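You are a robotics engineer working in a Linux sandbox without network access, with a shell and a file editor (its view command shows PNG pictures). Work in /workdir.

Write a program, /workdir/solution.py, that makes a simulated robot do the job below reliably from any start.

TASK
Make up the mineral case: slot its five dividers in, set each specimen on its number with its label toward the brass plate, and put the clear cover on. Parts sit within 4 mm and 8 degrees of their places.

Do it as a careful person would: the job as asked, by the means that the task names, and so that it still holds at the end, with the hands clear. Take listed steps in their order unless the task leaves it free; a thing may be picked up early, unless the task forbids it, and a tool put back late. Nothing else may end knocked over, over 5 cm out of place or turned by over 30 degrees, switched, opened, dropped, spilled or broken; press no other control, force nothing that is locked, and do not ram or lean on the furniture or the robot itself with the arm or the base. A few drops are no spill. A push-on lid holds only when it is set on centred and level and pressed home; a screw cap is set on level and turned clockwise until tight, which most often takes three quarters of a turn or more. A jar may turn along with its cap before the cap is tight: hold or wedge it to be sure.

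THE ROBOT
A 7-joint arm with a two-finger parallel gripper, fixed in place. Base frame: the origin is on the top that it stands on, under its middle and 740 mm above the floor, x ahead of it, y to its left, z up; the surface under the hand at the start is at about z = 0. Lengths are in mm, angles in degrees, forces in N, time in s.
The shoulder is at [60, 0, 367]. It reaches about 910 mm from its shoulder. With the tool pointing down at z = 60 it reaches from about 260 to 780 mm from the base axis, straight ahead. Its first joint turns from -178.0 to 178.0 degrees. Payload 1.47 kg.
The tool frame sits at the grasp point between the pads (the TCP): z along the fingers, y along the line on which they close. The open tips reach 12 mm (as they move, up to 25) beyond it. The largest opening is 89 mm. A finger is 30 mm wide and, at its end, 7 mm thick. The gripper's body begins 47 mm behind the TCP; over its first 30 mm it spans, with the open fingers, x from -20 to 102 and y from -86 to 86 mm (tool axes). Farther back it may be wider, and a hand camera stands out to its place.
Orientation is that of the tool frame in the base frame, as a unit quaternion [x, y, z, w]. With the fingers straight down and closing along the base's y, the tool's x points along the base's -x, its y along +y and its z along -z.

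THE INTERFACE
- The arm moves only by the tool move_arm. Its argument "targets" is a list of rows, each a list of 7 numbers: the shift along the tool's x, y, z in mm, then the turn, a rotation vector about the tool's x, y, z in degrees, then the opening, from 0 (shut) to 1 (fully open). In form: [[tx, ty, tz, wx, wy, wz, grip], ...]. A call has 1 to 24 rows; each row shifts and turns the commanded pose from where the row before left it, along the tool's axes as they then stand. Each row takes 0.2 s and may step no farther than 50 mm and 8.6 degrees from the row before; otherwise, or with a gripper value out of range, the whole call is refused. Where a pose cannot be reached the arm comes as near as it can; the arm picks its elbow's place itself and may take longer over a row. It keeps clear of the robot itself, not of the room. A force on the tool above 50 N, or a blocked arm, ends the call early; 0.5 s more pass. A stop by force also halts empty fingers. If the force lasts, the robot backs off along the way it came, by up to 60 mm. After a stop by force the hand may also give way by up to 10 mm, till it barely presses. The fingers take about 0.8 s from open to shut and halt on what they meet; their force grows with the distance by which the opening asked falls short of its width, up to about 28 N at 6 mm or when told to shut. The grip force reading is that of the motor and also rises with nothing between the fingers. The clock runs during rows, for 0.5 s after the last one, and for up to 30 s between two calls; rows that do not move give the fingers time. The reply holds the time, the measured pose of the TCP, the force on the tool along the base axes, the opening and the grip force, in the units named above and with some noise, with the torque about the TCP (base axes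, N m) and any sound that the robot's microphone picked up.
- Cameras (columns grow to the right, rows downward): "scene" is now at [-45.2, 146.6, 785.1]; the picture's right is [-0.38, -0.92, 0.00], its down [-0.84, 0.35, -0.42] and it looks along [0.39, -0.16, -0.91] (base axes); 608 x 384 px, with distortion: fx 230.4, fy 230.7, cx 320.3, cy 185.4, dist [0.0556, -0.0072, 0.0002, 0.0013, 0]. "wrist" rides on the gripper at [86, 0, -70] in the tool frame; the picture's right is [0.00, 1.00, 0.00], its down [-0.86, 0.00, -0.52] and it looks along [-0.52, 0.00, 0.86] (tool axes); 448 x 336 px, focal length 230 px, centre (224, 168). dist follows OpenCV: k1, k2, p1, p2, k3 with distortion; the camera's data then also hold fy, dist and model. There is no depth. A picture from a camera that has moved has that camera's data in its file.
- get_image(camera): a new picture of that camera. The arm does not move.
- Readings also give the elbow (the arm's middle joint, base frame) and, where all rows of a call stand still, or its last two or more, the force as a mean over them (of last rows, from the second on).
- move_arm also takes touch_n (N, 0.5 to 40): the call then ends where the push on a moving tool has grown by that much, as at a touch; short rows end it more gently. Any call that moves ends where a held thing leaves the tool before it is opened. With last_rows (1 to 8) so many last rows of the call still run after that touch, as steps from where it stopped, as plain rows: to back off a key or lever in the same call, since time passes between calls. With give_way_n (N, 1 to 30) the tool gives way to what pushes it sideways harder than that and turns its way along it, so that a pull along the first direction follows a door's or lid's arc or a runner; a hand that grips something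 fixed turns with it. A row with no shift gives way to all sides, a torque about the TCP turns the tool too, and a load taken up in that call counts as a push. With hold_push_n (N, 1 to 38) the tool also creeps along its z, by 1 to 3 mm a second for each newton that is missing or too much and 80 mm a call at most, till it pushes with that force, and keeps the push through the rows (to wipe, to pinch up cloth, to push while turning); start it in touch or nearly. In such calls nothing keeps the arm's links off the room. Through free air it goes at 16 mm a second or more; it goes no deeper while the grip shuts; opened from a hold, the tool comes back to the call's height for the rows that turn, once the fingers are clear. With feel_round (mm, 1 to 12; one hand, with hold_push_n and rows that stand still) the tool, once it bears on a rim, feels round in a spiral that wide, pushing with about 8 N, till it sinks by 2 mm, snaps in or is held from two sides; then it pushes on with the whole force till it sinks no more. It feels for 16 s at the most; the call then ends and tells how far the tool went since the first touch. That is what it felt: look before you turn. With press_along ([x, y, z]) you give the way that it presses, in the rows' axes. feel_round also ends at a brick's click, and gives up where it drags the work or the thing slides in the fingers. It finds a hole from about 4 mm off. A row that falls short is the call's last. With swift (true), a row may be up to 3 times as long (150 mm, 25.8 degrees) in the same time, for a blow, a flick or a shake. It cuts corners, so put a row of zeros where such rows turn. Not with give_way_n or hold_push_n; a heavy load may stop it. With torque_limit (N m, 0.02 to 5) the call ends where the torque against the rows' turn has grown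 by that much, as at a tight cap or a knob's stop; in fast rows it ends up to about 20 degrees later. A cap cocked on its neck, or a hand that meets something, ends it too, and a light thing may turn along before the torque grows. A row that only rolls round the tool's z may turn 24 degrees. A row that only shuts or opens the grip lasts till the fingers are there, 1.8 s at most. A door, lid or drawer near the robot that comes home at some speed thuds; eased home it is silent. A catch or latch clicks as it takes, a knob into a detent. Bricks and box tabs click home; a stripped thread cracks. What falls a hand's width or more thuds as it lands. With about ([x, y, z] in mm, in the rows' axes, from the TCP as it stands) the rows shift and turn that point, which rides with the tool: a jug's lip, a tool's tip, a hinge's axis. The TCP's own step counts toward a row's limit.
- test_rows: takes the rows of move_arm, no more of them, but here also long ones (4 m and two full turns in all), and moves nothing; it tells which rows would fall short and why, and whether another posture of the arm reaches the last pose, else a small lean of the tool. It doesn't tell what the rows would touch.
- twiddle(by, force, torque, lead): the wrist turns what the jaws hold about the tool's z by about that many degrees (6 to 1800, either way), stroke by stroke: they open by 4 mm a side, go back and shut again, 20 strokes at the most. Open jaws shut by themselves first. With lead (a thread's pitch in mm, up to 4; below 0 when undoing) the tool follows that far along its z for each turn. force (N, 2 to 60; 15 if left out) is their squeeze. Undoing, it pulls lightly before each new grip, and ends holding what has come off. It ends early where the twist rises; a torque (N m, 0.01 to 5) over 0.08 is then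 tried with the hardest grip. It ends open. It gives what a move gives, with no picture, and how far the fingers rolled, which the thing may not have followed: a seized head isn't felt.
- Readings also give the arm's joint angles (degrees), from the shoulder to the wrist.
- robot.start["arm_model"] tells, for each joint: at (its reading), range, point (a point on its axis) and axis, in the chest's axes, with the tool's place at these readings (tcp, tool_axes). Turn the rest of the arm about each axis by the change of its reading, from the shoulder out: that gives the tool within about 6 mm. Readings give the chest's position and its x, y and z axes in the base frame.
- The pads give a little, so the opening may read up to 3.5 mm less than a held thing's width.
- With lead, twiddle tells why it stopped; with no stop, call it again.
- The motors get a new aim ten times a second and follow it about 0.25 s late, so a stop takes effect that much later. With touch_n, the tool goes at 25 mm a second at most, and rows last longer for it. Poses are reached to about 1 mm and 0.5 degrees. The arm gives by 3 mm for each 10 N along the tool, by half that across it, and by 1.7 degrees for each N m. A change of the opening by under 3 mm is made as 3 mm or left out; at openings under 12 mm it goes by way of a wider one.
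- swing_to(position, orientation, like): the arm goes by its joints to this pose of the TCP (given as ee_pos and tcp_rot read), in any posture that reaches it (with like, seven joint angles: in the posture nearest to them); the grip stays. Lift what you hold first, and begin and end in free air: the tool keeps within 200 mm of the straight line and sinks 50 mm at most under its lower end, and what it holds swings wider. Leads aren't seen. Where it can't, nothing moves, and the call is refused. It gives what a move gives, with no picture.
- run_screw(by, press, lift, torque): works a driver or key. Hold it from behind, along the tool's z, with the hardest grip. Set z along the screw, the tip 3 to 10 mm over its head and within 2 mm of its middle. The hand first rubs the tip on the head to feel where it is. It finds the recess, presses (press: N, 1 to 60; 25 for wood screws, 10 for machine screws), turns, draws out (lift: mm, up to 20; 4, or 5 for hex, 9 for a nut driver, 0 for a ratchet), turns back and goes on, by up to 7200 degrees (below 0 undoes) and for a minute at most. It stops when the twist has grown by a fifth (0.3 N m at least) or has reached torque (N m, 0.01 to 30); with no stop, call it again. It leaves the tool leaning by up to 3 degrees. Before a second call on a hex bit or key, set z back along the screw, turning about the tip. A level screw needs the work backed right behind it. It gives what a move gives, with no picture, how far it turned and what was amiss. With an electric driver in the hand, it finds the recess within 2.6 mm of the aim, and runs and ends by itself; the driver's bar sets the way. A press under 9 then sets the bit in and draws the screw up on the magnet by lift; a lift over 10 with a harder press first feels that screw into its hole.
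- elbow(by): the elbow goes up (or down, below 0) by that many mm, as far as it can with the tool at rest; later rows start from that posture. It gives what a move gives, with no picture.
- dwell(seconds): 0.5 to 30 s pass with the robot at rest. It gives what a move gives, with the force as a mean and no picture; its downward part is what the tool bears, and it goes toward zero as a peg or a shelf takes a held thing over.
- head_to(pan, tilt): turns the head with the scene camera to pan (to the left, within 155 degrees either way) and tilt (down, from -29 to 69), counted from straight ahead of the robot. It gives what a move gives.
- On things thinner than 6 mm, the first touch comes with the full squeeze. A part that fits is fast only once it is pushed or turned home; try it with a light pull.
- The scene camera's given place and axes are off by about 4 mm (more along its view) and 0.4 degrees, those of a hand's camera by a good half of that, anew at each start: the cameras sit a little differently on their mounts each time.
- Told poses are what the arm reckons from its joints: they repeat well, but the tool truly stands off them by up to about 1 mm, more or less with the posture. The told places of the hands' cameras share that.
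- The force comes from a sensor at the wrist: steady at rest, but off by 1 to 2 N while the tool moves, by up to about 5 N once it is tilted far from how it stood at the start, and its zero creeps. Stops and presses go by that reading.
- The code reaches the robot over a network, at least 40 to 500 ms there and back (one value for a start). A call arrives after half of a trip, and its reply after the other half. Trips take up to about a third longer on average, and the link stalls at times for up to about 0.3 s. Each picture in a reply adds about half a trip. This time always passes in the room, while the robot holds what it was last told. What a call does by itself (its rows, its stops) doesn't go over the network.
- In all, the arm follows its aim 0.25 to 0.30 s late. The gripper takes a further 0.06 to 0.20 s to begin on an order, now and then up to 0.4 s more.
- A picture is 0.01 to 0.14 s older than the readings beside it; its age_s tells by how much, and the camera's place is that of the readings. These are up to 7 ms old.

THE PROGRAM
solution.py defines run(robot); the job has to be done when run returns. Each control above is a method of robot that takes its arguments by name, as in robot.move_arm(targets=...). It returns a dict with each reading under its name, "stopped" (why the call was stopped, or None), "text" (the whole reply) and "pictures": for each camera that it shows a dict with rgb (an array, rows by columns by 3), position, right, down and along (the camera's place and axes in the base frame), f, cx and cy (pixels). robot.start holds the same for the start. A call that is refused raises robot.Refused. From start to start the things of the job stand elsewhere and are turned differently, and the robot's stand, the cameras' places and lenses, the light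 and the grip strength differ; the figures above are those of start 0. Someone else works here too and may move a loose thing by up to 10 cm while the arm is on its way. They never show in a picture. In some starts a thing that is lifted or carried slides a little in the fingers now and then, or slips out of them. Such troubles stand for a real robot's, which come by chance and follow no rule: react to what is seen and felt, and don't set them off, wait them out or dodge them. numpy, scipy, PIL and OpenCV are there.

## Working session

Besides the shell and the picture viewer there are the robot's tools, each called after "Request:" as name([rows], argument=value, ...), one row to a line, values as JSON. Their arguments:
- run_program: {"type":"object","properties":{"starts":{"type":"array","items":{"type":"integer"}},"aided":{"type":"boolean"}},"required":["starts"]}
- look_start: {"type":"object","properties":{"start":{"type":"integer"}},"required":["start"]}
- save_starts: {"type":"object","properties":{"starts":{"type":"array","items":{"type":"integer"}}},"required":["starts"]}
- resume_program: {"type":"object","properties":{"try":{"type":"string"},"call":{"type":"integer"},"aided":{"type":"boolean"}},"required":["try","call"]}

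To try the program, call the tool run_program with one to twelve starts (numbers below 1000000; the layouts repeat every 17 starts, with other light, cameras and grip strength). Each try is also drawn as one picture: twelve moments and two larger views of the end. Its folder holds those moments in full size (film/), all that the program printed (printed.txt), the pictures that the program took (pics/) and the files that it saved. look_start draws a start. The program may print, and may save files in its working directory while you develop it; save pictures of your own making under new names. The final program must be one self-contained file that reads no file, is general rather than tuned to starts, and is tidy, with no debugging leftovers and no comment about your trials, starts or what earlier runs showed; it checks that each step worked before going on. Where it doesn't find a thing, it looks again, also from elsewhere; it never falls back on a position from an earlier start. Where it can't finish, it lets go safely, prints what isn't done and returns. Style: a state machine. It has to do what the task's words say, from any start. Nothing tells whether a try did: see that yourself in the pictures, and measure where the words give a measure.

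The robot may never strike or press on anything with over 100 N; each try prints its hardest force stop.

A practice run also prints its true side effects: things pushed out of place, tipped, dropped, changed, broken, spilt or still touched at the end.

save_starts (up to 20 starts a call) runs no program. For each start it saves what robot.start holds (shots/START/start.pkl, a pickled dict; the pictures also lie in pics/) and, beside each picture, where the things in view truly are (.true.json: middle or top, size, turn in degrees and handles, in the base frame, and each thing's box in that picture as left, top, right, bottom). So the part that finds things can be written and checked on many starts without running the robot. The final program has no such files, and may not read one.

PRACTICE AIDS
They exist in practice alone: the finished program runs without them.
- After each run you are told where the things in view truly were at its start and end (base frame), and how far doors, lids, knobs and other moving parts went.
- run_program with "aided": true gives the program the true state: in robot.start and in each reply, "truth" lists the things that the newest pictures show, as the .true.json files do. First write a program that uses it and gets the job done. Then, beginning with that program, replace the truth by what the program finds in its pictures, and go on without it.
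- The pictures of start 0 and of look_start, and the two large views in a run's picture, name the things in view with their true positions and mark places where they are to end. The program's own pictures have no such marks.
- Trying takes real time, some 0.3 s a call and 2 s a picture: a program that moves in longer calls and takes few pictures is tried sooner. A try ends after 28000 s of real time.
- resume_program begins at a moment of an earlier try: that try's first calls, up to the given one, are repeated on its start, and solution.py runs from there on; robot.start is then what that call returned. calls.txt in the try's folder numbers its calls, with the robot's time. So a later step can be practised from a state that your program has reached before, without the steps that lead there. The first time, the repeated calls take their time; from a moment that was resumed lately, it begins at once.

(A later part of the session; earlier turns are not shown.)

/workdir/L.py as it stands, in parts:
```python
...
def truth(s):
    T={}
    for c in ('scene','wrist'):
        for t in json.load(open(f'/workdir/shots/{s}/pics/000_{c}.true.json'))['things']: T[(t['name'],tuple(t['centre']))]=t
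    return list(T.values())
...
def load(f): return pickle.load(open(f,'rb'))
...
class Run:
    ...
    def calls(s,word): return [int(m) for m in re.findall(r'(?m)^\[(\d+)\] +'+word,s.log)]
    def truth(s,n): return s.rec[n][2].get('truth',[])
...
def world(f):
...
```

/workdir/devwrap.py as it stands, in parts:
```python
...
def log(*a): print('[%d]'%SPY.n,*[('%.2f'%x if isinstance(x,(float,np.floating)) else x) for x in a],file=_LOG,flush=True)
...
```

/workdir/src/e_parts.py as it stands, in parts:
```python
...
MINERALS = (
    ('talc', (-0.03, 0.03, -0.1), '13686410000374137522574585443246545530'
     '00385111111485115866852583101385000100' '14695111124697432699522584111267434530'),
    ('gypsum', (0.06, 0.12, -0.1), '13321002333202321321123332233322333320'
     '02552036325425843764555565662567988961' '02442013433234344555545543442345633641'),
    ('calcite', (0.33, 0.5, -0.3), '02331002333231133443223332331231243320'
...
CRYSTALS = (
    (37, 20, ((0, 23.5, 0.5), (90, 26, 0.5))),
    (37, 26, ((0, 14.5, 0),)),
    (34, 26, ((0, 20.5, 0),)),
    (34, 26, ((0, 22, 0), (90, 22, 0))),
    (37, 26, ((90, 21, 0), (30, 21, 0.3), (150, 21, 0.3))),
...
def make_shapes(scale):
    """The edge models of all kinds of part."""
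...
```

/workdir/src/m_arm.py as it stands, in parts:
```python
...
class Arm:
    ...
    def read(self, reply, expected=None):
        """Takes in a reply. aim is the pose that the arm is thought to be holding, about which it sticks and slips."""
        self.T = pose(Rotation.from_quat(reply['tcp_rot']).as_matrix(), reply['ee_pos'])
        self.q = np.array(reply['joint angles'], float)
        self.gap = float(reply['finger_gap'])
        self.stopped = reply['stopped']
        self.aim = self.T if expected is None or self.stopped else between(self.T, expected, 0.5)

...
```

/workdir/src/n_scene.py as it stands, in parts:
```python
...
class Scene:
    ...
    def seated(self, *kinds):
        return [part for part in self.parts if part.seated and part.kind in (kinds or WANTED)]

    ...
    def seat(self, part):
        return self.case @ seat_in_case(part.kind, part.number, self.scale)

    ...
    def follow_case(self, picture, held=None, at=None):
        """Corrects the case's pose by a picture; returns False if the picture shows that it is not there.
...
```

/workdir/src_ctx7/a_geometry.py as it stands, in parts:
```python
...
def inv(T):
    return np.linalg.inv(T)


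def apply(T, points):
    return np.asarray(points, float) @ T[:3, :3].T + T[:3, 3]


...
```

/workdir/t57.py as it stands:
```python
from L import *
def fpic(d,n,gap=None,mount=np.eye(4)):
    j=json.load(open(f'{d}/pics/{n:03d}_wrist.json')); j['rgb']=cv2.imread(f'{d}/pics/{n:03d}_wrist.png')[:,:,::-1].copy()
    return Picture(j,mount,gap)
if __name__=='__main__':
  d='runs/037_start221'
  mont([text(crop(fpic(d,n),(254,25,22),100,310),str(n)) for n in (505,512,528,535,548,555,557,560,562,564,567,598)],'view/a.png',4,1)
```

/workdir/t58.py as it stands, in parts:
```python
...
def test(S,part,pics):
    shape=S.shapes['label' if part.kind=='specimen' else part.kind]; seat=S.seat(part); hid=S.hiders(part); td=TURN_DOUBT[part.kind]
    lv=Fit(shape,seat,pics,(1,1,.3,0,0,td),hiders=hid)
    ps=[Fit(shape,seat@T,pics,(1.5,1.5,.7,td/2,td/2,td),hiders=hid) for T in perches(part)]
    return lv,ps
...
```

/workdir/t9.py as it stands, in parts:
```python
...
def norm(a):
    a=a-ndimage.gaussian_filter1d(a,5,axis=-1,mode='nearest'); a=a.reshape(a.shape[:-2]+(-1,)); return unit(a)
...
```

```bash
cd /workdir && cat src/h_stray.py; cat devwrap.py; cat replay.py
```

```text
# ---------------------------------------------------------------- finding a part that has fallen, in any pose

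EDGE_BINS = 12


def edge_maps(picture):
    """For each of several directions, how clearly an edge of that direction runs through or beside each pixel."""
    smooth = cv2.GaussianBlur(np.log(picture.rgb + 25), (0, 0), 0.8)
    dx, dy = (cv2.Sobel(smooth, cv2.CV_32F, *order) / 8 for order in ((1, 0), (0, 1)))
    doubled = ((dy - 1j * dx) ** 2).mean(2)
    size = np.sqrt(np.abs(doubled))
    strength = size / np.hypot(size, 0.03) * (size / (cv2.dilate(size, np.ones((3, 3))) + 1e-6)) ** 2
    maps = [strength * np.maximum(np.cos(np.angle(doubled) - 2 * np.pi * k / EDGE_BINS), 0) ** 5
            for k in range(EDGE_BINS)]
    maps = np.stack([cv2.GaussianBlur(cv2.dilate(np.float32(image), np.ones((2, 2))), (0, 0), 0.6) for image in maps])
    return np.pad((maps - 0.3) * picture.free, ((0, 0), (1, 1), (1, 1)))


def edge_support(picture, maps, middle, half):
    """How well a picture bears out short pieces of edge: above zero where it does, zero where they are out of view."""
    a, b = picture.project(middle - half), picture.project(middle + half)
    column, row = np.moveaxis(np.clip((a + b) / 2 + 2, 0, np.array(maps.shape[:0:-1]) - 1).astype(int), -1, 0)
    slant = np.arctan2(b[..., 1] - a[..., 1], b[..., 0] - a[..., 0])
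    return maps[np.rint(slant / np.pi * EDGE_BINS).astype(int) % EDGE_BINS, row, column]


def lines_in_space(pictures, maps, room, target, reach, lengths):
    """Straight edges near a point on which the pictures agree, as pairs of ends."""
    heights, found = room.table + np.arange(0, 66, 1.5), []
    for picture in pictures:
        data, segments = picture.data, []
        for channel in (55 * picture.log.mean(2) - 70, 128 + 110 * (picture.log[..., 1] - picture.log[..., 2])):
            lines = cv2.createLineSegmentDetector().detect(np.uint8(np.clip(channel, 0, 255)))[0]
            segments += [] if lines is None else list(lines.reshape(-1, 2, 2))
        for segment in segments:
            rays = np.c_[(segment + 0.5 - (data['cx'], data['cy'])) / data['f'], np.ones(2)] @ picture.camera[:3, :3].T
            if rays[:, 2].max() > -0.2:
                continue
            a, b = picture.eye + rays[:, None] * ((heights - picture.eye[2]) / rays[:, 2:])[..., None]
            if (np.linalg.norm((a[8] + b[8]) / 2 - target) > reach
                    or not lengths[0] < np.linalg.norm(a[8] - b[8]) < 1.3 * lengths[1]):
                continue
            a, b = (ends.reshape(-1, 3) for ends in np.broadcast_arrays(a[:, None], b))
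            length = np.linalg.norm(b - a, axis=1)
            likely = (length < lengths[1]) & (np.abs(b - a)[:, 2] < 0.7 * length)
            a, b = a[likely], b[likely]
            if len(a):
                middle, half = np.linspace(0.9 * a + 0.1 * b, 0.1 * a + 0.9 * b, 6), (b - a) / 12
                support = sum(np.maximum(edge_support(other, its_maps, middle, half).mean(0), 0)
                              for other, its_maps in zip(pictures, maps) if other is not picture)
                best = np.argmax(support)
                if support[best] > 0.55:
                    found.append((a[best], b[best]))
    return found


def poses_on_line(a, b, low, high):
    """The poses of a box in which one of its edges along x lies on a line, flush with either end of it."""
    poses, rolls = [], rot(0, np.arange(0, 360, 200 / np.linalg.norm((high - low)[1:])))
    for start, end in ((a, b), (b, a)):
        x = unit(end - start)
        y = unit(np.cross(UP, x))
        R = np.stack([x, y, np.cross(x, y)], 1) @ rolls
        for point, corner in ((start, low), (end, (high[0], *low[1:]))):
            T = np.tile(np.eye(4), (len(R), 1, 1))
            T[:, :3, :3], T[:, :3, 3] = R, point - R @ corner
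            poses.append(T)
    return np.concatenate(poses)


def notch_contrast(kind, T, picture, scale):
    """How much better a divider's notches show where they should be than at its other edge (from -1 to 1)."""
    places, height = NOTCHES[kind]
    grid = [[[(x + along, 0, z) for along in np.arange(-9, 9.1, 0.5)] for x in places]
            for z in (height, DIVIDER_HEIGHT - height)]
    colour, seen = picture.flatten(apply(T, scale * np.array(grid)))
    odd = np.abs(colour - np.median(colour, axis=2, keepdims=True)).mean(3) * seen.all((0, 2))[:, None]
    there, opposite = odd.mean(1)[:, 10:-10].max(1)
    return (there - opposite) / (there + opposite + 0.05)


def face_merit(part, T, pictures, hiders, scale):
    """How well the broad faces look as they should at a pose (about 1 at best): labelled, dark, or tan and notched."""
    low, high = np.array(part.slabs()[0])
    thin, merits = np.argmin(high - low), [0.0]
    for picture in pictures:
        sight = unit(apply(inv(T), picture.eye) - (low + high) / 2)[thin]
        spans = list(np.linspace(low + 3, high - 3, 7).T)
        spans[thin] = (high if sight > 0 else low)[thin]
        grid = apply(T, np.stack(np.meshgrid(*spans), -1).reshape(-1, 3))
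        colour, seen = picture.flatten(grid)
        for box in hiders:
            seen &= ~box.hides(picture.eye, grid + 3 * UP)
        if part.kind == 'specimen' and sight > 0.2:
            merits.append(likeness(picture, T, scale)[part.number] * 1.3)
        elif abs(sight) > 0.2 and seen.mean() > 0.4:
            typical = np.median(colour[seen], axis=0)
            plain = (np.abs(colour[seen] - typical).mean(1) < 0.15).mean() ** 2
            if part.kind == 'specimen':
                merits.append(plain * (typical.mean() < np.median(picture.log) - 0.4))
            else:
                tan = typical[0] > typical[2] + 0.05
                merits.append(0.6 * plain * tan + 0.6 * notch_contrast(part.kind, T, picture, scale))
    return np.mean(sorted(merits)[-2:])


class StraySearch:
    """Looks in pictures for a part near a point, lying in any way, by the edges of the box that it stands on."""

    def __init__(self, room, part, target, hiders, scale):
        self.room, self.part, self.target, self.scale = room, part, target, scale
        self.low, self.high = low, high = np.array(part.slabs()[0])
        self.middle, self.reach = (low + high) / 2, 150 + high[0] / 2
        turns = range(0, 360, 90) if part.kind == 'specimen' else [0]
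        self.ways_round = [pose(rot(2, yaw) @ rot(0, roll), high * UP * roll / 180)
                           for yaw in turns for roll in (0, 180)]
        self.solids = room.solids(target, 2 * self.reach)
        self.hiders = [box for box in hiders if box.distance(target) < 2 * self.reach]
        inner, top = (UNSEEN, BASE_SIDE) if part.kind == 'specimen' else (EITHER, high[2])
        edges = prism_edges(oblong(*low[:2], *high[:2]), 0, top, EITHER, inner, inner)
        self.shape = Shape([(*edge[:5], inner) for edge in edges], [(low + 0.5, high - 0.5)],
                           (high - low).sum() / 14, scale, 0.05)

    def own_edges(self, T):
        """Which pieces of edge at a pose do not run along other things, whose edges they could be taken for."""
        places, ways = apply(T, self.shape.middle), unit(self.shape.half) @ T[:3, :3].T
        return ~np.any([(box.distance(places) < 18) & (np.abs(ways @ box.T[:3, :3]).max(1) > 0.99)
                        for box in self.solids + [PLATE]], axis=0)

    def can_rest(self, T):
        """Whether the part would lie on something and in nothing."""
        spans = (np.linspace(a + 1, b - 1, int((b - a - 2) / 12) + 2) for a, b in zip(*self.part.slabs()[0]))
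        points = apply(T, np.stack(np.meshgrid(*spans), -1).reshape(-1, 3))
        solid = np.min([points[:, 2] - self.room.table + 1.5] + [box.distance(points) for box in self.solids], axis=0)
        return (solid < -0.2).mean() < 0.15 and abs(self.room.things_distance(points, ('unknown',)).min()) < 7

    def support(self, poses, picture, maps):
        """How well a picture bears out each piece of edge at each of many poses."""
        shape, R = self.shape, poses[:, :3, :3].transpose(0, 2, 1)
        middle = shape.middle @ R + poses[:, None, :3, 3]
        left, right = ((((picture.eye - middle) * (face @ R)).sum(-1) > 0) for face in (shape.left, shape.right))
        return edge_support(picture, maps, middle, shape.half @ R) * np.where(left & right, 0.3, left | right)

    def rough_poses(self, pictures):
        """Poses that put one of the box's edges on a line in the pictures, best first."""
        length, found = self.high[0] - self.low[0], []
        maps = [edge_maps(picture) for picture in pictures]
        lengths = min(0.35 * length, 35), length + 8
        for line in lines_in_space(pictures, maps, self.room, self.target, self.reach, lengths):
            poses = poses_on_line(*line, self.low, self.high)
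            poses = poses[(poses[:, 2, :3] @ self.shape.middle.T).min(1) + poses[:, 2, 3] > self.room.table - 3]
            if len(poses):
                score = sum(self.support(poses, picture, its_maps) for picture, its_maps in zip(pictures, maps))
                found += [(score[k] @ np.where(self.own_edges(poses[k]), 1, 0.25), poses[k])
                          for k in np.argsort(-score.sum(1))[:2] if self.can_rest(poses[k])]
        distinct = []
        for _, T in sorted(found, key=lambda option: -option[0])[:200]:
            points = apply(T, corners(self.low, self.high))
            if all(cdist(points, apply(other, corners(self.low, self.high))).min(1).max() > 6 for other in distinct):
                distinct.append(T)
        return distinct

    def best_fit(self, guesses, pictures):
        """The most convincing pose near any of these guesses, whichever way round: (merit, pose)."""
        spread, found = (4, 2, 2, *np.minimum(200 / (self.high - self.low)[[1, 0, 0]], 8)), []
        for guess in guesses:
            fit = Fit(self.shape, guess, pictures, spread, guess @ pose(p=(self.low + self.high) / 2), self.hiders)
            if fit.count > 8 * len(pictures) and self.can_rest(fit.T):
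                edges = (fit.agree * np.where(self.own_edges(fit.T), 1, 0.4)[fit.pieces]).mean()
                found += [(edges + 0.5 * face_merit(self.part, T, pictures, self.hiders, self.scale), T)
                          for T in fit.T @ self.ways_round]
        return max(found, key=lambda option: option[0], default=(0, None))


class LabelSearch(StraySearch):
    """Looks for a specimen that lies face up by its label, which stands out even where the dark base does not."""

    def __init__(self, room, part, target, hiders, scale):
        super().__init__(room, part, target, hiders, scale)
        self.low, self.high = np.array(slab(LABEL, BASE_HEIGHT, BASE_HEIGHT))
        self.shape = Shape(patch_edges(oblong(*LABEL), BASE_HEIGHT, BRIGHTER), (), 4, scale)
        self.ways_round = [np.eye(4), upright(0, 2 * LABEL_Y, 0, 180)]

    def own_edges(self, T):
        return np.ones(len(self.shape.middle), bool)

    def support(self, poses, picture, maps):
        """Also counts how much whiter than the base beside the crystal the label is."""
        spots = np.array([(x, y, BASE_HEIGHT) for x in (-17, -6, 6, 17) for y in (-18, -12)]
                         + [(x, y, BASE_HEIGHT) for x in (-17, 17) for y in (-7, -1, 8, 17)])
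        colour, seen = picture.flatten(spots @ poses[:, :3, :3].transpose(0, 2, 1) + poses[:, None, :3, 3])
        contrast = np.percentile(colour[:, :8].min(2), 25, axis=1) - np.percentile(colour[:, 8:].max(2), 65, axis=1)
        facing = ((picture.eye - poses[:, :3, 3]) * poses[:, :3, 2]).sum(1) > 0
        return super().support(poses, picture, maps) + 0.2 * (np.clip(contrast, 0, 1) * seen.all(1) * facing)[:, None]

    def best_fit(self, guesses, pictures):
        """Four edges are more easily matched by chance than those of a box, so their fit counts for less."""
        merit, T = super().best_fit(guesses, pictures)
        return merit - 0.15, T


class CoverSearch:
    """Looks in pictures for the cover near a point, level or not, beginning with its knob."""

    def __init__(self, room, target, shape):
        self.room, self.target, self.shape, self.middle = room, target, shape, COVER_TOP * UP

    def rough_poses(self, pictures):
        """The cover turned in all ways about the point where the pictures agree best on the knob."""
        rays = [(picture.eye, unit(T[:3, 3] + KNOB_TOP * UP - picture.eye))
                for picture in pictures for _, T in candidates('cover', self.room, picture)[:3]]
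        if not rays:
            return []
        heights = self.room.table + KNOB_TOP + np.arange(-8, 50.0)[:, None]
        points = np.vstack([eye + way * (heights - eye[2]) / way[2] for eye, way in rays])
        miss = sum(np.minimum(np.linalg.norm(np.cross(points - eye, way), axis=1), 6) for eye, way in rays)
        return [upright(*points[np.argmin(miss)] - KNOB_TOP * UP, yaw) for yaw in range(0, 180, 5)]

    def best_fit(self, guesses, pictures):
        fits = [Fit(self.shape, T, pictures, (2, 2, 2, 10, 6, 3), raised(T, KNOB_TOP), (PLATE, COLUMN))
                for T in guesses]
        return max(((1.6 * fit.quality, fit.T) for fit in fits), key=lambda option: option[0], default=(0, None))
import pickle as _pickle, time as _time
_LOG=open('log.txt','w'); np.set_printoptions(precision=1,suppress=True,linewidth=220)
def log(*a): print('[%d]'%SPY.n,*[('%.2f'%x if isinstance(x,(float,np.floating)) else x) for x in a],file=_LOG,flush=True)
class _Spy:
    def __init__(s,r): s.r=r; s.start=r.start; s.Refused=r.Refused; s.rec=[('start',{},r.start)]; s.n=0; s.truth=[]; s.seen=[]; s.f=open('trace.txt','w')
    def __getattr__(s,name):
        def call(**kw):
            try: o=getattr(s.r,name)(**kw)
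            except s.Refused as e:
                print('   REFUSED',name,e,file=s.f,flush=True); raise
            s.n+=1; s.rec.append((name,kw,o))
            if 'truth' in o and name=='get_image': s.truth=o['truth']; s.seen=o['truth']+s.seen[:400]
            if 'ee_pos' in o: print(s.n,name,o['t'],o['ee_pos'],'q',np.round(o['joint angles']).astype(int).tolist(),'F',o['wrist_force'],o['wrist_torque'],'gap',o['finger_gap'],o['grasp_force'],(o['stopped'] or '')[:90],[l for l in o['text'].split('\n') if 'sound' in l or 'hear' in l] or '',file=s.f,flush=True)
            else: print(s.n,name,o['text'][:200],file=s.f,flush=True)
            return o
        return call
_run=run
def run(robot):
    global SPY
    SPY=_Spy(robot)
    try: _resume(SPY) if _RESUME else _run(SPY)
    except Exception:
        import traceback; log(traceback.format_exc()); print('CRASH')
    finally:
        for k in range(0,len(SPY.rec),150): _pickle.dump(SPY.rec[k:k+150],open('rec%04d.pkl'%k,'wb'))

def err(p,T=None,recent=False):
    T=p.T if T is None else T
    key=MINERALS[p.number][0] if p.kind=='specimen' and p.number is not None else p.kind
    c=[t for t in (SPY.truth if recent else SPY.seen) if key in t['name'] and ('cover' in t['name'])==(key=='cover')]
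    if not c: return None
    t=min(c,key=lambda t:np.linalg.norm(t['centre'][:2]-T[:2,3])) if key in('short','specimen') else c[0]
    h=t['size'][2]/2
    return np.r_[apply(T,(0,0,(CRYSTALS[p.number][0]/2 if p.kind=='specimen' and p.number is not None else h)))-t['centre'],wrap(yaw_of(T)-t['yaw'],360 if p.kind=='specimen' else 180),tilt_of(T),t['tilt']]
def log_parts(S):
    for p in S.parts: log(' ',p,p.T[:3,3],round(yaw_of(p.T),1),len(p.pictures),err(p))
def log_state(J):
    S=J.scene
    _pickle.dump(dict(bench=S.room.bench,leaflet=S.room.leaflet.__dict__,case=S.case,digits=S.digits,scale=S.scale,mount=J.arm.mount,q=J.arm.q,grip=J.arm.grip,parts=[(p.kind,p.number,p.T,p.seated) for p in S.parts],fallen=[p.fallen for p in S.parts],lost=[(p.kind,p.number,p.T) for p in S.lost]),open('state%04d.pkl'%SPY.n,'wb'))

def _resume(robot):
    import base64
    d=_pickle.loads(base64.b64decode(_RESUME))
    J=Job.__new__(globals().get('Dropper',Job)); J.arm=arm=Arm(robot); arm.mount=d['mount']; arm.grip=d['grip']
    _fb,_P=find_bench,Picture
    globals()['find_bench']=lambda p:(1,d['bench']); globals()['Picture']=lambda *a,**k:None
    st=robot.start; robot.start=dict(st,pictures=dict(scene=None,wrist=None))
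    J.__init__(robot); globals()['find_bench']=_fb; globals()['Picture']=_P
    J.arm.mount=d['mount']; J.arm.grip=d['grip']; S=J.scene; S.room.slack=0; S.room.set_pegs(); S.room.leaflet.__dict__=d['leaflet']; S.scale=d['scale']; S.shapes=make_shapes(S.scale)
    S.expect_anything(False); S.digits=d['digits']; S.case=S.case_origin=d['case']; S.place_case(d['case'])
    for k,n,T,seated in d['parts']:
        p=Part(k,T); p.number=n; p.seated=seated; S.parts.append(p); S.place(p,T)
    for p,f in zip(S.parts,d.get('fallen',[])): p.fallen=f
    for k,n,T in d.get('lost',[]): p=Part(k,T); p.number=n; S.lost.append(p)
    J.hints=[S.case[:3,3]]; J.state=J.choose; J.run()

def err_case(T):
    c=[t for t in SPY.truth if t['name']=='mineral case']
    return np.r_[apply(T,(0,-6,9.5))-c[0]['centre'],wrap(yaw_of(T)-c[0]['yaw'])] if c else None
def log_picture(J,tag):
    J.arm.picture(); log('  '+tag,'err',err(J.part,J.arm.T@inv(J.hold) if J.hold is not None else None,True))

def log_end(S):
    out=[]
    for p in S.parts:
        e=err(p,S.seat(p),True)
        if e is None: out.append(str(p)+' unseen')
        elif p.kind=='cover' or np.linalg.norm(e[:3])>2.8 or abs(e[3])>4 or e[5]>2: out.append((str(p),np.round(e,1).tolist()))
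    return out

Arm.force=property(lambda s:np.array([o for _,_,o in SPY.rec if 'wrist_force' in o][-1]['wrist_force'],float))
"""replay(run, upto): rebuilds the Job of a recorded dev run (with that run's own solution.py) up to a call"""
import pickle,glob,os,sys
class End(BaseException): pass
def replay(run,upto,source=None):
    d=glob.glob('/workdir/runs/'+run+'*')[0]
    rec=sum((pickle.load(open(f,'rb')) for f in sorted(glob.glob(d+'/rec*.pkl'))),[])
    class R:
        start=rec[0][2]; n=0
        class Refused(Exception): pass
        def __getattr__(s,name):
            def call(**kw):
                if R.n>=upto: raise End
                nm,k,o=rec[R.n+1]
                if name=='swing_to' and (nm!=name or max(abs(a-b) for a,b in zip(k['like'],kw['like']))>0.5): raise R.Refused('replayed')
                assert nm==name,(R.n,nm,name)
                R.n+=1; return o
            return call
    os.makedirs('/tmp/rp',exist_ok=True); os.chdir('/tmp/rp')
    G={}; exec(compile(open(source or d+'/solution.py').read(),'sol','exec'),G)
    G['SPY']=G['_Spy'](R()); J=G['Job'](G['SPY'])
    try: J.run()
    except End: pass
    os.chdir('/workdir'); return J,G
```

```bash
cd /workdir && cat > t59.py <<'E'
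from t58 import *
def sets():
    for d in sorted(glob.glob('runs/039_*')):
        R=Run(d[5:]+'') if 0 else Run.__new__(Run)
        R.d=d; R.rec=sum((load(f) for f in sorted(glob.glob(d+'/rec*.pkl'))),[]); R.log=open(d+'/log.txt').read()
        fs=sorted(glob.glob(d+'/state*.pkl'))
        for a,b in zip(R.calls('REVIEW'),R.calls('ENDREVIEW')):
            f=[f for f in fs if int(f[-8:-4])<=a][-1]; S,q=world(f); st=load(f); S.shapes=make_shapes(S.scale); S.digits=st['digits']; R.mount=st['mount']
            ns=[n for n in R.pics() if a<n<=b]; pics=[R.pic(n) for n in ns]
            tr=[t for n in ns for t in R.truth(n)]
            yield d,S,pics,tr
def true_of(S,p,tr):
    key=MINERALS[p.number][0] if p.kind=='specimen' else p.kind
    c=[t for t in tr if key in t['name']]; seat=S.seat(p)
    t=min(c,key=lambda t:np.linalg.norm(t['centre'][:2]-seat[:2,3]))
    h=CRYSTALS[p.number][0]/2 if p.kind=='specimen' else 9
    return apply(inv(seat),np.array(t['centre']))-(0,0,h),t['tilt']
if __name__=='__main__':
  for d,S,pics,tr in sets():
    print(d,len(pics),[np.round(np.degrees(np.arctan2(apply(inv(S.case),P.eye)[:2],apply(inv(S.case),P.eye)[2]))).tolist() for P in pics],[S.follow_case(P) for P in pics])
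    for p in S.seated():
        e,t=true_of(S,p,tr)
        if p.kind!='specimen' and len(S.seated())>5: continue
        lv,ps=test(S,p,pics[:3]); print('  %-14s'%str(p)[:14],np.round(e,1),round(t),'| %.2f'%lv.quality,lv.count,'%.2f'%max(f.quality for f in ps),'PERCHED' if e[2]>3 else '','<<<' if max(f.quality for f in ps)>lv.quality else '')
E
python3 t59.py
```

```text
runs/039_start0 6 [[-22.0, 32.0], [19.0, 34.0], [0.0, -0.0], [-37.0, -2.0], [-2.0, 37.0], [-34.0, 19.0]] [np.True_, np.True_, np.True_, np.True_, np.True_, np.True_]
  a long divider [ 1.4  0.2 11.6] 7 | 0.38 216 0.62 PERCHED <<<
  a short divide [-5.4 -0.6  6.6] 8 | 0.42 110 0.68 PERCHED <<<
  a short divide [ 0.6 -0.4 -0.4] 0 | 0.78 101 0.55  
  a short divide [-6.1 -0.7  6.6] 8 | 0.48 110 0.69 PERCHED <<<
  a short divide [-0.7 -0.5 -0.4] 0 | 0.67 110 0.47  
runs/039_start1 6 [[-18.0, 0.0], [16.0, -10.0], [-20.0, 33.0], [21.0, 33.0], [0.0, 18.0], [37.0, -1.0]] [np.True_, np.True_, np.True_, np.True_, np.True_, np.True_]
  a long divider [-1.6  0.5 12.1] 7 | 0.42 210 0.66 PERCHED <<<
  a short divide [6.9 0.5 7.1] 9 | 0.38 112 0.60 PERCHED <<<
  a short divide [-5.1  0.8  6.1] 8 | 0.41 100 0.65 PERCHED <<<
  a short divide [-0.   0.6  0.1] 1 | 0.64 110 0.52  
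  a short divide [1.  0.5 0.1] 0 | 0.73 89 0.51  
runs/039_start10 4 [[-19.0, 4.0], [-27.0, -30.0], [6.0, -18.0], [13.0, 13.0]] [np.True_, np.True_, np.True_, np.True_]
  a long divider [-0.2 -2.2  8. ] 4 | 0.41 214 0.56 PERCHED <<<
  a short divide [-1.7  0.6 -1. ] 0 | 0.63 81 0.43  
  a short divide [-0.7  0.5 -1. ] 0 | 0.62 55 0.48  
  a short divide [-0.6  0.6 -1. ] 0 | 0.58 74 0.38  
  a short divide [-0.4  0.6 -1. ] 0 | 0.63 74 0.47  
runs/039_start10 6 [[-6.0, 18.0], [-37.0, 9.0], [-27.0, -30.0], [7.0, -18.0], [27.0, 30.0], [18.0, 6.0]] [np.True_, np.True_, np.True_, np.True_, np.True_, np.True_]
  specimen 1 (ta [-0.3  1.3  5.5] 21 | 0.58 54 0.82 PERCHED <<<
  specimen 6 (fe [-0.1 -4.4  6.5] 28 | 0.45 50 0.83 PERCHED <<<
  specimen 9 (co [-0.7 -2.5 -1. ] 0 | 0.83 31 0.69  
  specimen 2 (gy [ 0.6 -2.2  6.5] 29 | 0.42 28 0.82 PERCHED <<<
  specimen 7 (qu [ 0.6 -2.3  6.5] 30 | 0.25 47 0.82 PERCHED <<<
  specimen 4 (fl [-0.7 -1.  -1. ] 0 | 0.84 38 0.71  
  specimen 10 (d [ 0.7 -2.5 -1. ] 0 | 0.85 19 0.70  
  specimen 8 (to [ 0.6 -2.3  6. ] 29 | 0.49 48 0.81 PERCHED <<<
  specimen 3 (ca [ 1.4 -1.6 -1. ] 0 | 0.80 38 0.68  
  specimen 5 (ap [-1.4 -1.8 -1.5] 0 | 0.84 38 0.76  
runs/039_start11 4 [[-19.0, 2.0], [-25.0, -32.0], [8.0, -18.0], [11.0, 14.0]] [np.True_, np.True_, np.True_, np.True_]
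  a long divider [-0.9 -0.4  0.7] 0 | 0.77 201 0.77  <<<
  a short divide [0.  0.4 0.7] 0 | 0.72 78 0.53  
  a short divide [0.5 0.9 0.7] 0 | 0.70 111 0.50  
  a short divide [0.2 1.2 0.7] 0 | 0.71 107 0.51  
  a short divide [-0.3  0.7  0.7] 0 | 0.72 111 0.72  <<<
runs/039_start11 6 [[18.0, 8.0], [-16.0, -7.0], [4.0, 38.0], [-33.0, 25.0], [-5.0, -38.0], [8.0, -18.0]] [np.True_, np.True_, np.True_, np.True_, np.True_, np.True_]
  specimen 10 (d [-0.   1.5  0.7] 0 | 0.86 42 0.69  
  specimen 7 (qu [0.  0.6 8.2] 30 | 0.56 41 0.85 PERCHED <<<
  specimen 2 (gy [-1.1  2.   8.2] 28 | 0.44 45 0.89 PERCHED <<<
  specimen 4 (fl [-0.7  0.5  0.7] 0 | 0.85 51 0.75  
  specimen 5 (ap [-1.5 -0.1  0.2] 0 | 0.81 47 0.71  
  specimen 9 (co [-1.3  1.3  0.7] 0 | 0.88 45 0.68  
  specimen 8 (to [-1.6  1.1  0.7] 0 | 0.89 45 0.70  
  specimen 6 (fe [-1.3  0.5  0.2] 0 | 0.89 39 0.77  
  specimen 1 (ta [-0.6 -0.3  8.2] 32 | 0.33 44 0.85 PERCHED <<<
  specimen 3 (ca [-0.9  1.3  7.7] 29 | 0.49 49 0.88 PERCHED <<<
runs/039_start15 4 [[14.0, -13.0], [-18.0, 4.0], [37.0, 13.0], [-9.0, -37.0]] [np.True_, np.True_, np.True_, np.True_]
  a long divider [-0.5 -0.   0. ] 0 | 0.65 191 0.64  
  a short divide [0.3 0.2 0. ] 0 | 0.71 50 0.50  
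  a short divide [-0.6  0.5  0. ] 0 | 0.70 103 0.43  
  a short divide [-0.3  0.1  0. ] 0 | 0.65 111 0.45  
  a short divide [-0.3  0.7  0. ] 0 | 0.63 107 0.40  
runs/039_start15 6 [[14.0, -13.0], [-18.0, -6.0], [-9.0, -37.0], [-30.0, 27.0], [4.0, 19.0], [36.0, 14.0]] [np.True_, np.True_, np.True_, np.True_, np.True_, np.True_]
  specimen 4 (fl [ 1.  -0.1  0. ] 0 | 0.82 49 0.77  
  specimen 6 (fe [ 0.8 -3.2  6.5] 23 | 0.32 56 0.91 PERCHED <<<
  specimen 3 (ca [2.2 1.2 6. ] 23 | 0.59 49 0.87 PERCHED <<<
  specimen 1 (ta [-0.7  1.   7.5] 29 | 0.35 49 0.86 PERCHED <<<
  specimen 9 (co [ 0.3 -0.8  0. ] 0 | 0.84 60 0.74  
  specimen 5 (ap [ 0.4 -0.2 -0.5] 0 | 0.89 46 0.83  
  specimen 2 (gy [-3.2  0.3  7.5] 28 | 0.50 43 0.87 PERCHED <<<
  specimen 8 (to [1.5 0.5 7. ] 28 | 0.50 55 0.86 PERCHED <<<
  specimen 7 (qu [2.1 0.5 7.5] 29 | 0.50 54 0.84 PERCHED <<<
  specimen 10 (d [0.3 0.4 0. ] 0 | 0.85 58 0.76  
runs/039_start6 4 [[-33.0, 21.0], [1.0, 37.0], [0.0, 0.0], [34.0, 20.0]] [np.True_, np.True_, np.True_, np.True_]
  a long divider [ 0.   0.5 -0.3] 0 | 0.79 202 0.57  
  a short divide [ 0.5 -0.  -0.3] 0 | 0.79 97 0.59  
  a short divide [-0.1 -0.  -0.3] 0 | 0.72 110 0.53  
  a short divide [ 0.2 -0.  -0.3] 0 | 0.74 110 0.56  
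  a short divide [ 0.6 -0.  -0.3] 0 | 0.75 78 0.51  
runs/039_start6 6 [[1.0, 37.0], [-33.0, 21.0], [-0.0, 0.0], [34.0, 20.0], [-34.0, -20.0], [-20.0, 34.0]] [np.True_, np.True_, np.True_, np.True_, np.True_, np.True_]
  specimen 8 (to [-0.3  1.  -0.3] 0 | 0.90 43 0.73  
  specimen 5 (ap [ 1.3 -0.3  7.2] 29 | 0.46 31 0.87 PERCHED <<<
  specimen 4 (fl [-0.7  2.3  6.7] 28 | 0.55 44 0.93 PERCHED <<<
  specimen 10 (d [0.7 0.7 7.7] 29 | 0.48 36 0.85 PERCHED <<<
  specimen 7 (qu [-0.3  0.6  0.2] 0 | 0.90 41 0.73  
  specimen 3 (ca [-0.6  3.   5.7] 21 | 0.35 46 0.78 PERCHED <<<
  specimen 1 (ta [-1.6  1.3  6.2] 21 | 0.60 40 0.90 PERCHED <<<
  specimen 6 (fe [-0.3  0.3  0.2] 0 | 0.87 42 0.64  
  specimen 9 (co [ 0.7  0.3 -0.3] 0 | 0.91 37 0.73  
  specimen 2 (gy [0.4 2.6 6.2] 21 | 0.31 42 0.90 PERCHED <<<
```

```bash
cd /workdir && cat src/g_plan.py
```

```text
# ---------------------------------------------------------------- choosing views and grips

FINGER_HALF = 15.0
CARRY_HEIGHT = 58.0     # of a carried part's underside above the table
STAND_OFF = 55.0        # how far the hand waits behind a grip, with the part in view


def viewpoints(room, target, distance, gap, leans, yaws, near):
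    """Postures from which the hand camera sees a point from this distance, easiest first: (cost, angles)."""
    sight = CAMERA_IN_TOOL[:3, :3] @ unit(np.array([0, -0.1, 1]))
    around = target + 28 * np.array([(1, 0, 0), (-1, 0, 0), (0, 1, 0), (0, -1, 0)])
    found = []
    for rank, lean in enumerate(leans):
        for yaw in yaws:
            R = tool_down(yaw, lean)
            eye = target - distance * R @ sight
            T = pose(R, eye - R @ CAMERA_IN_TOOL[:3, 3])
            if room.clearance_at(T, gap, 12) > 6 and not room.hidden(eye, around).any():
                best = room.posture([T], near)
                if best is not None:
                    found.append((best[0] + 0.6 * rank, best[1]))
    return sorted(found, key=lambda view: view[0])


def loosened(width):
    """The opening that lets go of a thing of this width."""
    return max(width + 6, 12.5)


class Grip:
    """A way to hold a part: the tool's pose in the part's frame, the width pinched, and a cost.

    The fingers' lowest corner is at the height given, and their ends pass through the upright line at place;
    they should do so below firm. early is how far above its seat the part is let go, to spare the dividers.
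    On a fallen part all this holds in another frame, and rest tells how the part is turned when it is set down.
    """

    def __init__(self, place, yaw, lean, lowest, width, cost, firm=np.inf, early=0.0, frame=np.eye(4), rest=np.eye(3)):
        R = tool_down(yaw, lean)
        from_corner = FINGER_HALF if width < 5 else max(6.0, FINGER_HALF - abs(lean) / 4)
        crossing = np.array([*place, lowest + from_corner * abs(R[2, 0])])
        tip = crossing + np.sign(lean) * (FINGER_HALF - from_corner) * R[:, 0]
        self.T = frame @ pose(R, tip - tip_reach(width) * R[:, 2])
        self.place, self.lean, self.width, self.early, self.rest = place, lean, width, early, rest
        self.opening, self.release = width + (11 if width < 5 else 14), loosened(width)
        self.cost = cost + ((lean - 3) / 17) ** 2 + 2 * max(0, crossing[2] - firm)

    def is_among(self, others):
        return any(np.abs((self.T - other.T) * (20, 20, 20, 1)).max() < 4 for other in others)


def grips(part, rough=False):
    """The ways to hold a part, best first; rough adds some that will do to fetch a specimen from a tight spot."""
    leans = (0, 10, -10, 20, -20, 30, -30, 40, -40, 50, -50, 60, -60)
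    if part.kind == 'specimen':
        _, firm, pinches = CRYSTALS[part.number]
        low, high = BASE_HEIGHT + 3, DIVIDER_HEIGHT + 1.7
        ways = [((0, CRYSTAL_Y), yaw + turn, lean, lowest, width, cost + extra, firm, early)
                for yaw, width, cost in pinches for turn in (0, 180) for lean in leans
                for lowest, early, extra in ((low, 0, 0), (high, 0, 0.5), (high - 3, 3, 1.2), (low, high - low, 2.2))]
        if rough:
            ways += [((0, 0), yaw + askew, lean, 2.5, 2 * BASE_HALF + abs(askew) / 3, 1 + abs(askew) / 2)
                     for yaw in range(0, 360, 90) for askew in (0, 12, -12) for lean in leans + (45, 55, 65)]
            ways += [((0, CRYSTAL_Y), yaw + turn, lean, low, width + 2, cost + 6, firm)
                     for yaw, width, cost in pinches for turn in (15, -15, 165, 195) for lean in leans + (55,)]
    elif part.kind == 'cover':
        ways = [((0, 0), yaw, lean, COVER_TOP + 3, 2 * KNOB_RADIUS, (wrap(yaw, 180) / 65) ** 2)
                for yaw in range(0, 360, 30) for lean in leans[:9]]
    else:
        places = (0, 12, -12, 24, -24) if part.kind == 'short' else (0, PITCH, -PITCH, 2 * PITCH, -2 * PITCH)
        ways = [((x, 0), yaw, lean, lowest, 2 * DIVIDER_HALF, 3 * (x / places[3]) ** 2 + extra)
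                for x in places for yaw in (0, 180) for lean in leans[:9]
                for lowest, extra in ((8, abs(lean) / 12), (3.5, 1.0)) if lowest < 5 or abs(lean) < 25]
    return sorted((Grip(*way) for way in ways), key=lambda grip: grip.cost)


def stray_grips(part):
    """The ways to hold a fallen part, best first.

    A toppled specimen is taken by its base and set down tipped: so little that it comes to stand, or else
    on its side. A divider that lies flat is taken by its edges.
    """
    ways = grips(part, rough=True) if tilt_of(part.T) < 55 else []
    if part.kind == 'specimen':
        ways += [Grip((0, 0), 0, 0, -7, 2 * BASE_HALF, cost + x / 12 + ((side * (lean - tip) - 10) / 20) ** 2,
                      frame=upright(0, 0, BASE_HEIGHT / 2, yaw) @ pose(rot(1, side * lean), (side * x, 0, 0)),
                      rest=rot(1, -side * tip) @ rot(2, -yaw))
                 for yaw in range(0, 360, 90) for side in (1, -1) for x in (6, 12, 18)
                 for tip, cost in ((28, 0), (38, 1.5), (100, 18)) for lean in range(tip - 20, tip + 66, 7)]
        ways += [Grip((0, 0), turn, 0, 19.5 if yaw % 90 else 15.5, BASE_HEIGHT, cost,
                      frame=upright(0, 0, BASE_HEIGHT / 2, yaw) @ pose(rot(0, -90)), rest=rot(0, tip) @ rot(2, -yaw))
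                 for yaw in range(0, 360, 45) for turn in (0, 180) for tip, cost in ((44, 13), (95, 20))]
    elif part.kind in HALF_LENGTH:
        places = np.r_[0, 8, np.arange(18, HALF_LENGTH[part.kind], 12)]
        ways += [Grip((x, 0), yaw, lean, lowest, DIVIDER_HEIGHT,
                      cost + abs(x) / 12 + 5 * (abs(x) > 8) + 7 * (lean != 0),
                      frame=pose(rot(0, roll), (0, 0, DIVIDER_HEIGHT / 2)), rest=rot(0, -roll))
                 for x in np.union1d(places, -places) for yaw in (0, 180) for roll in (90, -90)
                 for lean in (0, 20, -20, 40) for lowest, cost in ((-3, 4), (0.7, 7), (1.8, 16))]
    for grip in ways:
        T = part.T @ grip.T
        grip.cost += ((180 - tilt_of(T)) / 20) ** 2 + 12 * T[2, 1] ** 2
    return sorted((grip for grip in ways if tilt_of(part.T @ grip.T) > 114), key=lambda grip: grip.cost)


def by_edges(part, grip):
    return part.kind in HALF_LENGTH and grip.width == DIVIDER_HEIGHT


def backed(T, distance):
    return T @ pose(p=(0, 0, -distance))


def all_clear(room, poses, gap, margin, ignore=(), load=None):
    """Whether the hand can go straight through these poses."""
    way = [between(A, B, share) for A, B in zip(poses, poses[1:]) for share in (0, 0.15, 0.4, 0.7)] + poses[-1:]
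    way = np.array(way)
    return room.hand_clearance(way[:, :3, :3], way[:, :3, 3], gap, margin, ignore, load).min() > 0


class Reach:
    """The hand's way to a grip or a seat and out again: its poses and the arm's posture at the first."""

    def __init__(self, poses, cost, q):
        self.poses, self.cost, self.q = poses, cost, q


def reach_to_take(room, part, at, grip, near):
    """How to come to a part that stands at a pose, and lift it; None if that can't be done."""
    T = at @ grip.T
    before = backed(T, STAND_OFF)
    if not all_clear(room, [before, T], grip.opening, 1.5, (part,)):
        return None
    load = apply(inv(grip.T), part.outline())
    rise = room.table + CARRY_HEIGHT - part.lowest(at)
    slanted = [[raised(T, up), backed(raised(T, up), back)] for up in (14, 5) for back in (45, 90)]
    for lift in [[raised(T, rise)]] + slanted:
        if (all_clear(room, [T] + lift, grip.width, 1.5, (part,))
                and all_clear(room, lift, grip.width, 4, (part,), load)):
            best = room.posture([before, T] + lift, near)
            if best is not None:
                return Reach([before, T] + lift, best[0] + len(lift) - 1, best[1])
    return None


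def reach_to_set(room, part, at, hold, grip, near):
    """How to lower a part, held with the tool at hold in its frame, to a pose; None if that can't be done."""
    at = raised(at, grip.early)
    T = at @ hold
    for height in (CARRY_HEIGHT, CARRY_HEIGHT - 14):
        above = raised(T, room.table + height + 6 * (part.kind == 'cover') - part.lowest(at))
        if (all_clear(room, [above, T], grip.release, 0.3, (part,))
                and all_clear(room, [above], grip.width, 6, (part,), apply(inv(hold), part.outline()))):
            best = room.posture([above, T], near)
            if best is not None:
                return Reach([above, T], *best)
    return None


def can_carry(room, part, grip, take, put):
    """Whether the part can be kept upright on the way, which is in doubt where the forearm has to roll far."""
    lifted = follow(take.q, take.poses[-1])[0][0]
    load = apply(inv(grip.T), part.outline())
    return abs(lifted[4] - put.q[4]) < 90 or room.route(lifted, put.q, grip.width, load, spreads=(60,)) is not None


def turned_seats(part, seat):
    """The poses in which a part fits its seat: all but the specimens go in either way round."""
    return [seat] if part.kind == 'specimen' else [seat, seat @ upright(0, 0, 0, 180)]


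class Plan:
    def __init__(self, cost, grip, take, goal, final):
        self.cost, self.grip, self.take, self.goal, self.final = cost, grip, take, goal, final


def direct_plan(room, part, at, seat, near):
    """The easiest single grip that brings a part from a pose to its seat, or None."""
    best = None
    for grip in grips(part):
        if best is not None and grip.cost + 1 > best.cost:
            break
        if at is part.T and grip.is_among(part.shunned):
            continue
        take = reach_to_take(room, part, at, grip, near)
        for goal in turned_seats(part, seat) if take else ():
            put = reach_to_set(room, part, goal, grip.T, grip, take.q)
            if put is None or (best is not None and grip.cost + take.cost + put.cost >= best.cost):
                continue
            if can_carry(room, part, grip, take, put):
                best = Plan(grip.cost + take.cost + put.cost, grip, take, goal, True)
    return best


def free_spots(room, part, near):
    """Places on the bench with room to set a part down and take it again, nearest to a pose first."""
    grid = plane_grid(room.bench, 1100, 700, 30).reshape(-1, 3)
    size = np.linalg.norm(part.slabs()[0][1][:2])
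    radius = np.linalg.norm(grid[:, :2] - SHOULDER[:2], axis=1)
    spare = np.full(len(grid), np.inf)
    for box in [boxes[0] for name, boxes in room.things.items() if name is not part] + room.pegs:
        spare = np.minimum(spare, box.distance(grid))
    good = room.on_bench(grid, 100) & (radius > 300) & (radius < 600) & (spare > min(size, 70) + 28)
    cost = np.linalg.norm(grid - near[:3, 3], axis=1) + 2 * np.abs(radius - 430) - 3 * np.minimum(spare, size + 60)
    spots = []
    for spot in grid[good][np.argsort(cost[good])]:
        if all(np.linalg.norm(spot - other) > 70 for other in spots):
            spots.append(spot)
    return spots


def resting_poses(room, part, hold, grip, near_pose, near):
    """Free poses on the bench at which a held part can be set down."""
    for spot in free_spots(room, part, near_pose)[:5]:
        found = []
        for yaw in range(0, 360, 30):
            at = upright(*spot, yaw) @ pose(grip.rest, -part.lowest(pose(grip.rest)) * UP)
            if room.things_distance(apply(at, part.outline()) + 14 * UP, (part,)).min() > 13:
                put = reach_to_set(room, part, at, hold, grip, near)
                if put is not None:
                    found.append((put.cost, yaw, at))
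        yield from (at for *_, at in sorted(found, key=lambda rest: rest[:2])[:3])


def make_plan(room, part, seat, near):
    """A plan that brings a part to its seat, or else to a spot from which a second grip does; or None."""
    direct = direct_plan(room, part, part.T, seat, near)
    if direct is not None and direct.cost < 14:
        return direct
    takes = []
    for grip in grips(part, rough=True):
        if takes and grip.cost > min(take[0] for take in takes):
            break
        take = None if grip.is_among(part.shunned) else reach_to_take(room, part, part.T, grip, near)
        if take is not None:
            takes.append((grip.cost + take.cost, grip, take))
    if takes:
        cost, grip, take = min(takes, key=lambda option: option[0])
        for at, _ in zip(resting_poses(room, part, grip.T, grip, part.T, take.q), range(4)):
            second = direct_plan(room, part, at, seat, near)
            if second is not None and (direct is None or second.cost + 5 < direct.cost):
                return Plan(cost + second.cost, grip, take, at, False)
    return direct


def plan_to_right(room, part, near):
    """A plan that brings a fallen part to a free spot on the bench, as upright as may be; or None."""
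    for spare in (None, 7):
        for grip in stray_grips(part):
            grip.opening = grip.opening if spare is None else max(grip.width + spare, grip.release)
            take = None if grip.is_among(part.shunned) else reach_to_take(room, part, part.T, grip, near)
            for at in resting_poses(room, part, grip.T, grip, part.T, take.q) if take else ():
                return Plan(grip.cost + take.cost, grip, take, at, False)
    return None


def plan_to_drag(room, part, near):
    """A plan that draws a flat divider, under the shut fingers, to where there is more room beside it; or None."""
    if part.kind not in HALF_LENGTH or abs(part.T[2, 1]) < 0.97:
        return None
    top = apply(part.T, part.outline()) + 2 * UP
    beside = [box for box in room.solids(top[0], 300) + room.pegs
              if box not in room.things[part] and box.high[2] > top[:, 2].mean()]

    def room_beside(offset):
        return np.min([box.distance(top + offset) for box in beside] + [np.full(len(top), 16)], axis=0)

    offsets = [length * rot(2, yaw)[:, 0] for length in (16, 28) for yaw in range(0, 360, 20)]
    offsets = [offset for offset in offsets if min(room_beside(share * offset).min() for share in (0.3, 0.6, 1)) > 0]
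    for offset in sorted(offsets, key=lambda offset: -room_beside(offset).mean())[:4]:
        for grip in stray_grips(part):
            at = raised(shifted(part.T @ grip.T, 3 * unit(offset)), 3)
            poses = [backed(at, STAND_OFF), at, shifted(at, offset), raised(shifted(at, offset), STAND_OFF)]
            if all_clear(room, poses, 0, 1.5, (part,)) and (best := room.posture(poses, near)):
                return Plan(best[0], None, Reach(poses, *best), shifted(part.T, offset), False)
    return None


def tipping_postures(room, part, hold, near):
    """Postures over free spots in which the fingers point a little upward, a held divider's top edge uppermost."""
    sideways = pose(rot(0, -105 * np.sign(hold[2, 1])))
    load, options = apply(inv(hold), part.outline()), []
    for spot in free_spots(room, part, tool_pose(near))[:6]:
        for height in (240, 300, 360):
            for yaw in range(0, 360, 30):
                T = pose(tool_down(yaw), spot + height * UP) @ sideways
                best = room.posture([T], near) if room.clearance_at(T, 30, 20, load=load) > 0 else None
                options += [(best[0] + height / 60, best[1])] if best else []
    return [q for _, q in sorted(options, key=lambda option: option[0])]


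def head_room(room, case):
    """How far the cover stays from the robot's plate, the walls and the leaflet as it comes down on the case."""
    rim = apply(case, Part('cover', None).outline())
    return min(room.fixed_distance(rim + FLOOR * UP).min(), stand_distance(rim * (1, 1, 0) + PLATE.T[2, 3] * UP).min())


def plan_to_shift(room, case, origin, contents, near):
    """A plan that slides the case, pinched at a wall, to where it has more head room; or None.

    The case stays within a short way of origin; contents are the parts that are in it.
    """
    own = ('case', *contents)
    others = room.pegs + [boxes[0] for name, boxes in room.things.items() if name not in own]
    plinth = plane_grid(room.things['case'][0].T, *2 * room.things['case'][0].half[:2] + 3, 4)
    options = []
    for length in range(12, 40, 3):
        for offset in length * rot(2, np.arange(0, 360, 20))[:, :, 0]:
            goal = shifted(case, offset)
            spare = min(box.distance(plinth + offset).min() for box in others)
            if spare > 1 and apart(goal, origin) < 40 and head_room(room, goal) > max(head_room(room, case), 0) + 6:
                options.append((length / 3 - min(head_room(room, goal), 25) - min(spare, 20) / 2, goal))
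    ways = [((x, side * (WALLS[3] + WELL[3]) / 2), yaw, abs(x) / 30)
            for x in (0, -PITCH, PITCH) for side in (1, -1) for yaw in (0, 180)]
    holds = [Grip(place, yaw, lean, FLOOR + 3, WALLS[3] - WELL[3], cost) for place, yaw, cost in ways
             for lean in (0, 10, -10, 20, -20)]
    for _, goal in sorted(options, key=lambda option: option[0])[:3]:
        plans = []
        for grip in holds:
            poses = [backed(case @ grip.T, STAND_OFF), case @ grip.T, goal @ grip.T, raised(goal @ grip.T, STAND_OFF)]
            if (all_clear(room, poses[:2], grip.opening, 1.5, ('case',))
                    and all_clear(room, poses[1:], grip.opening, 1.5, own)):
                best = room.posture(poses, near)
                plans += [Plan(grip.cost + best[0], grip, Reach(poses, *best), goal, False)] if best else []
        if plans:
            return min(plans, key=lambda plan: plan.cost)
    return None
```

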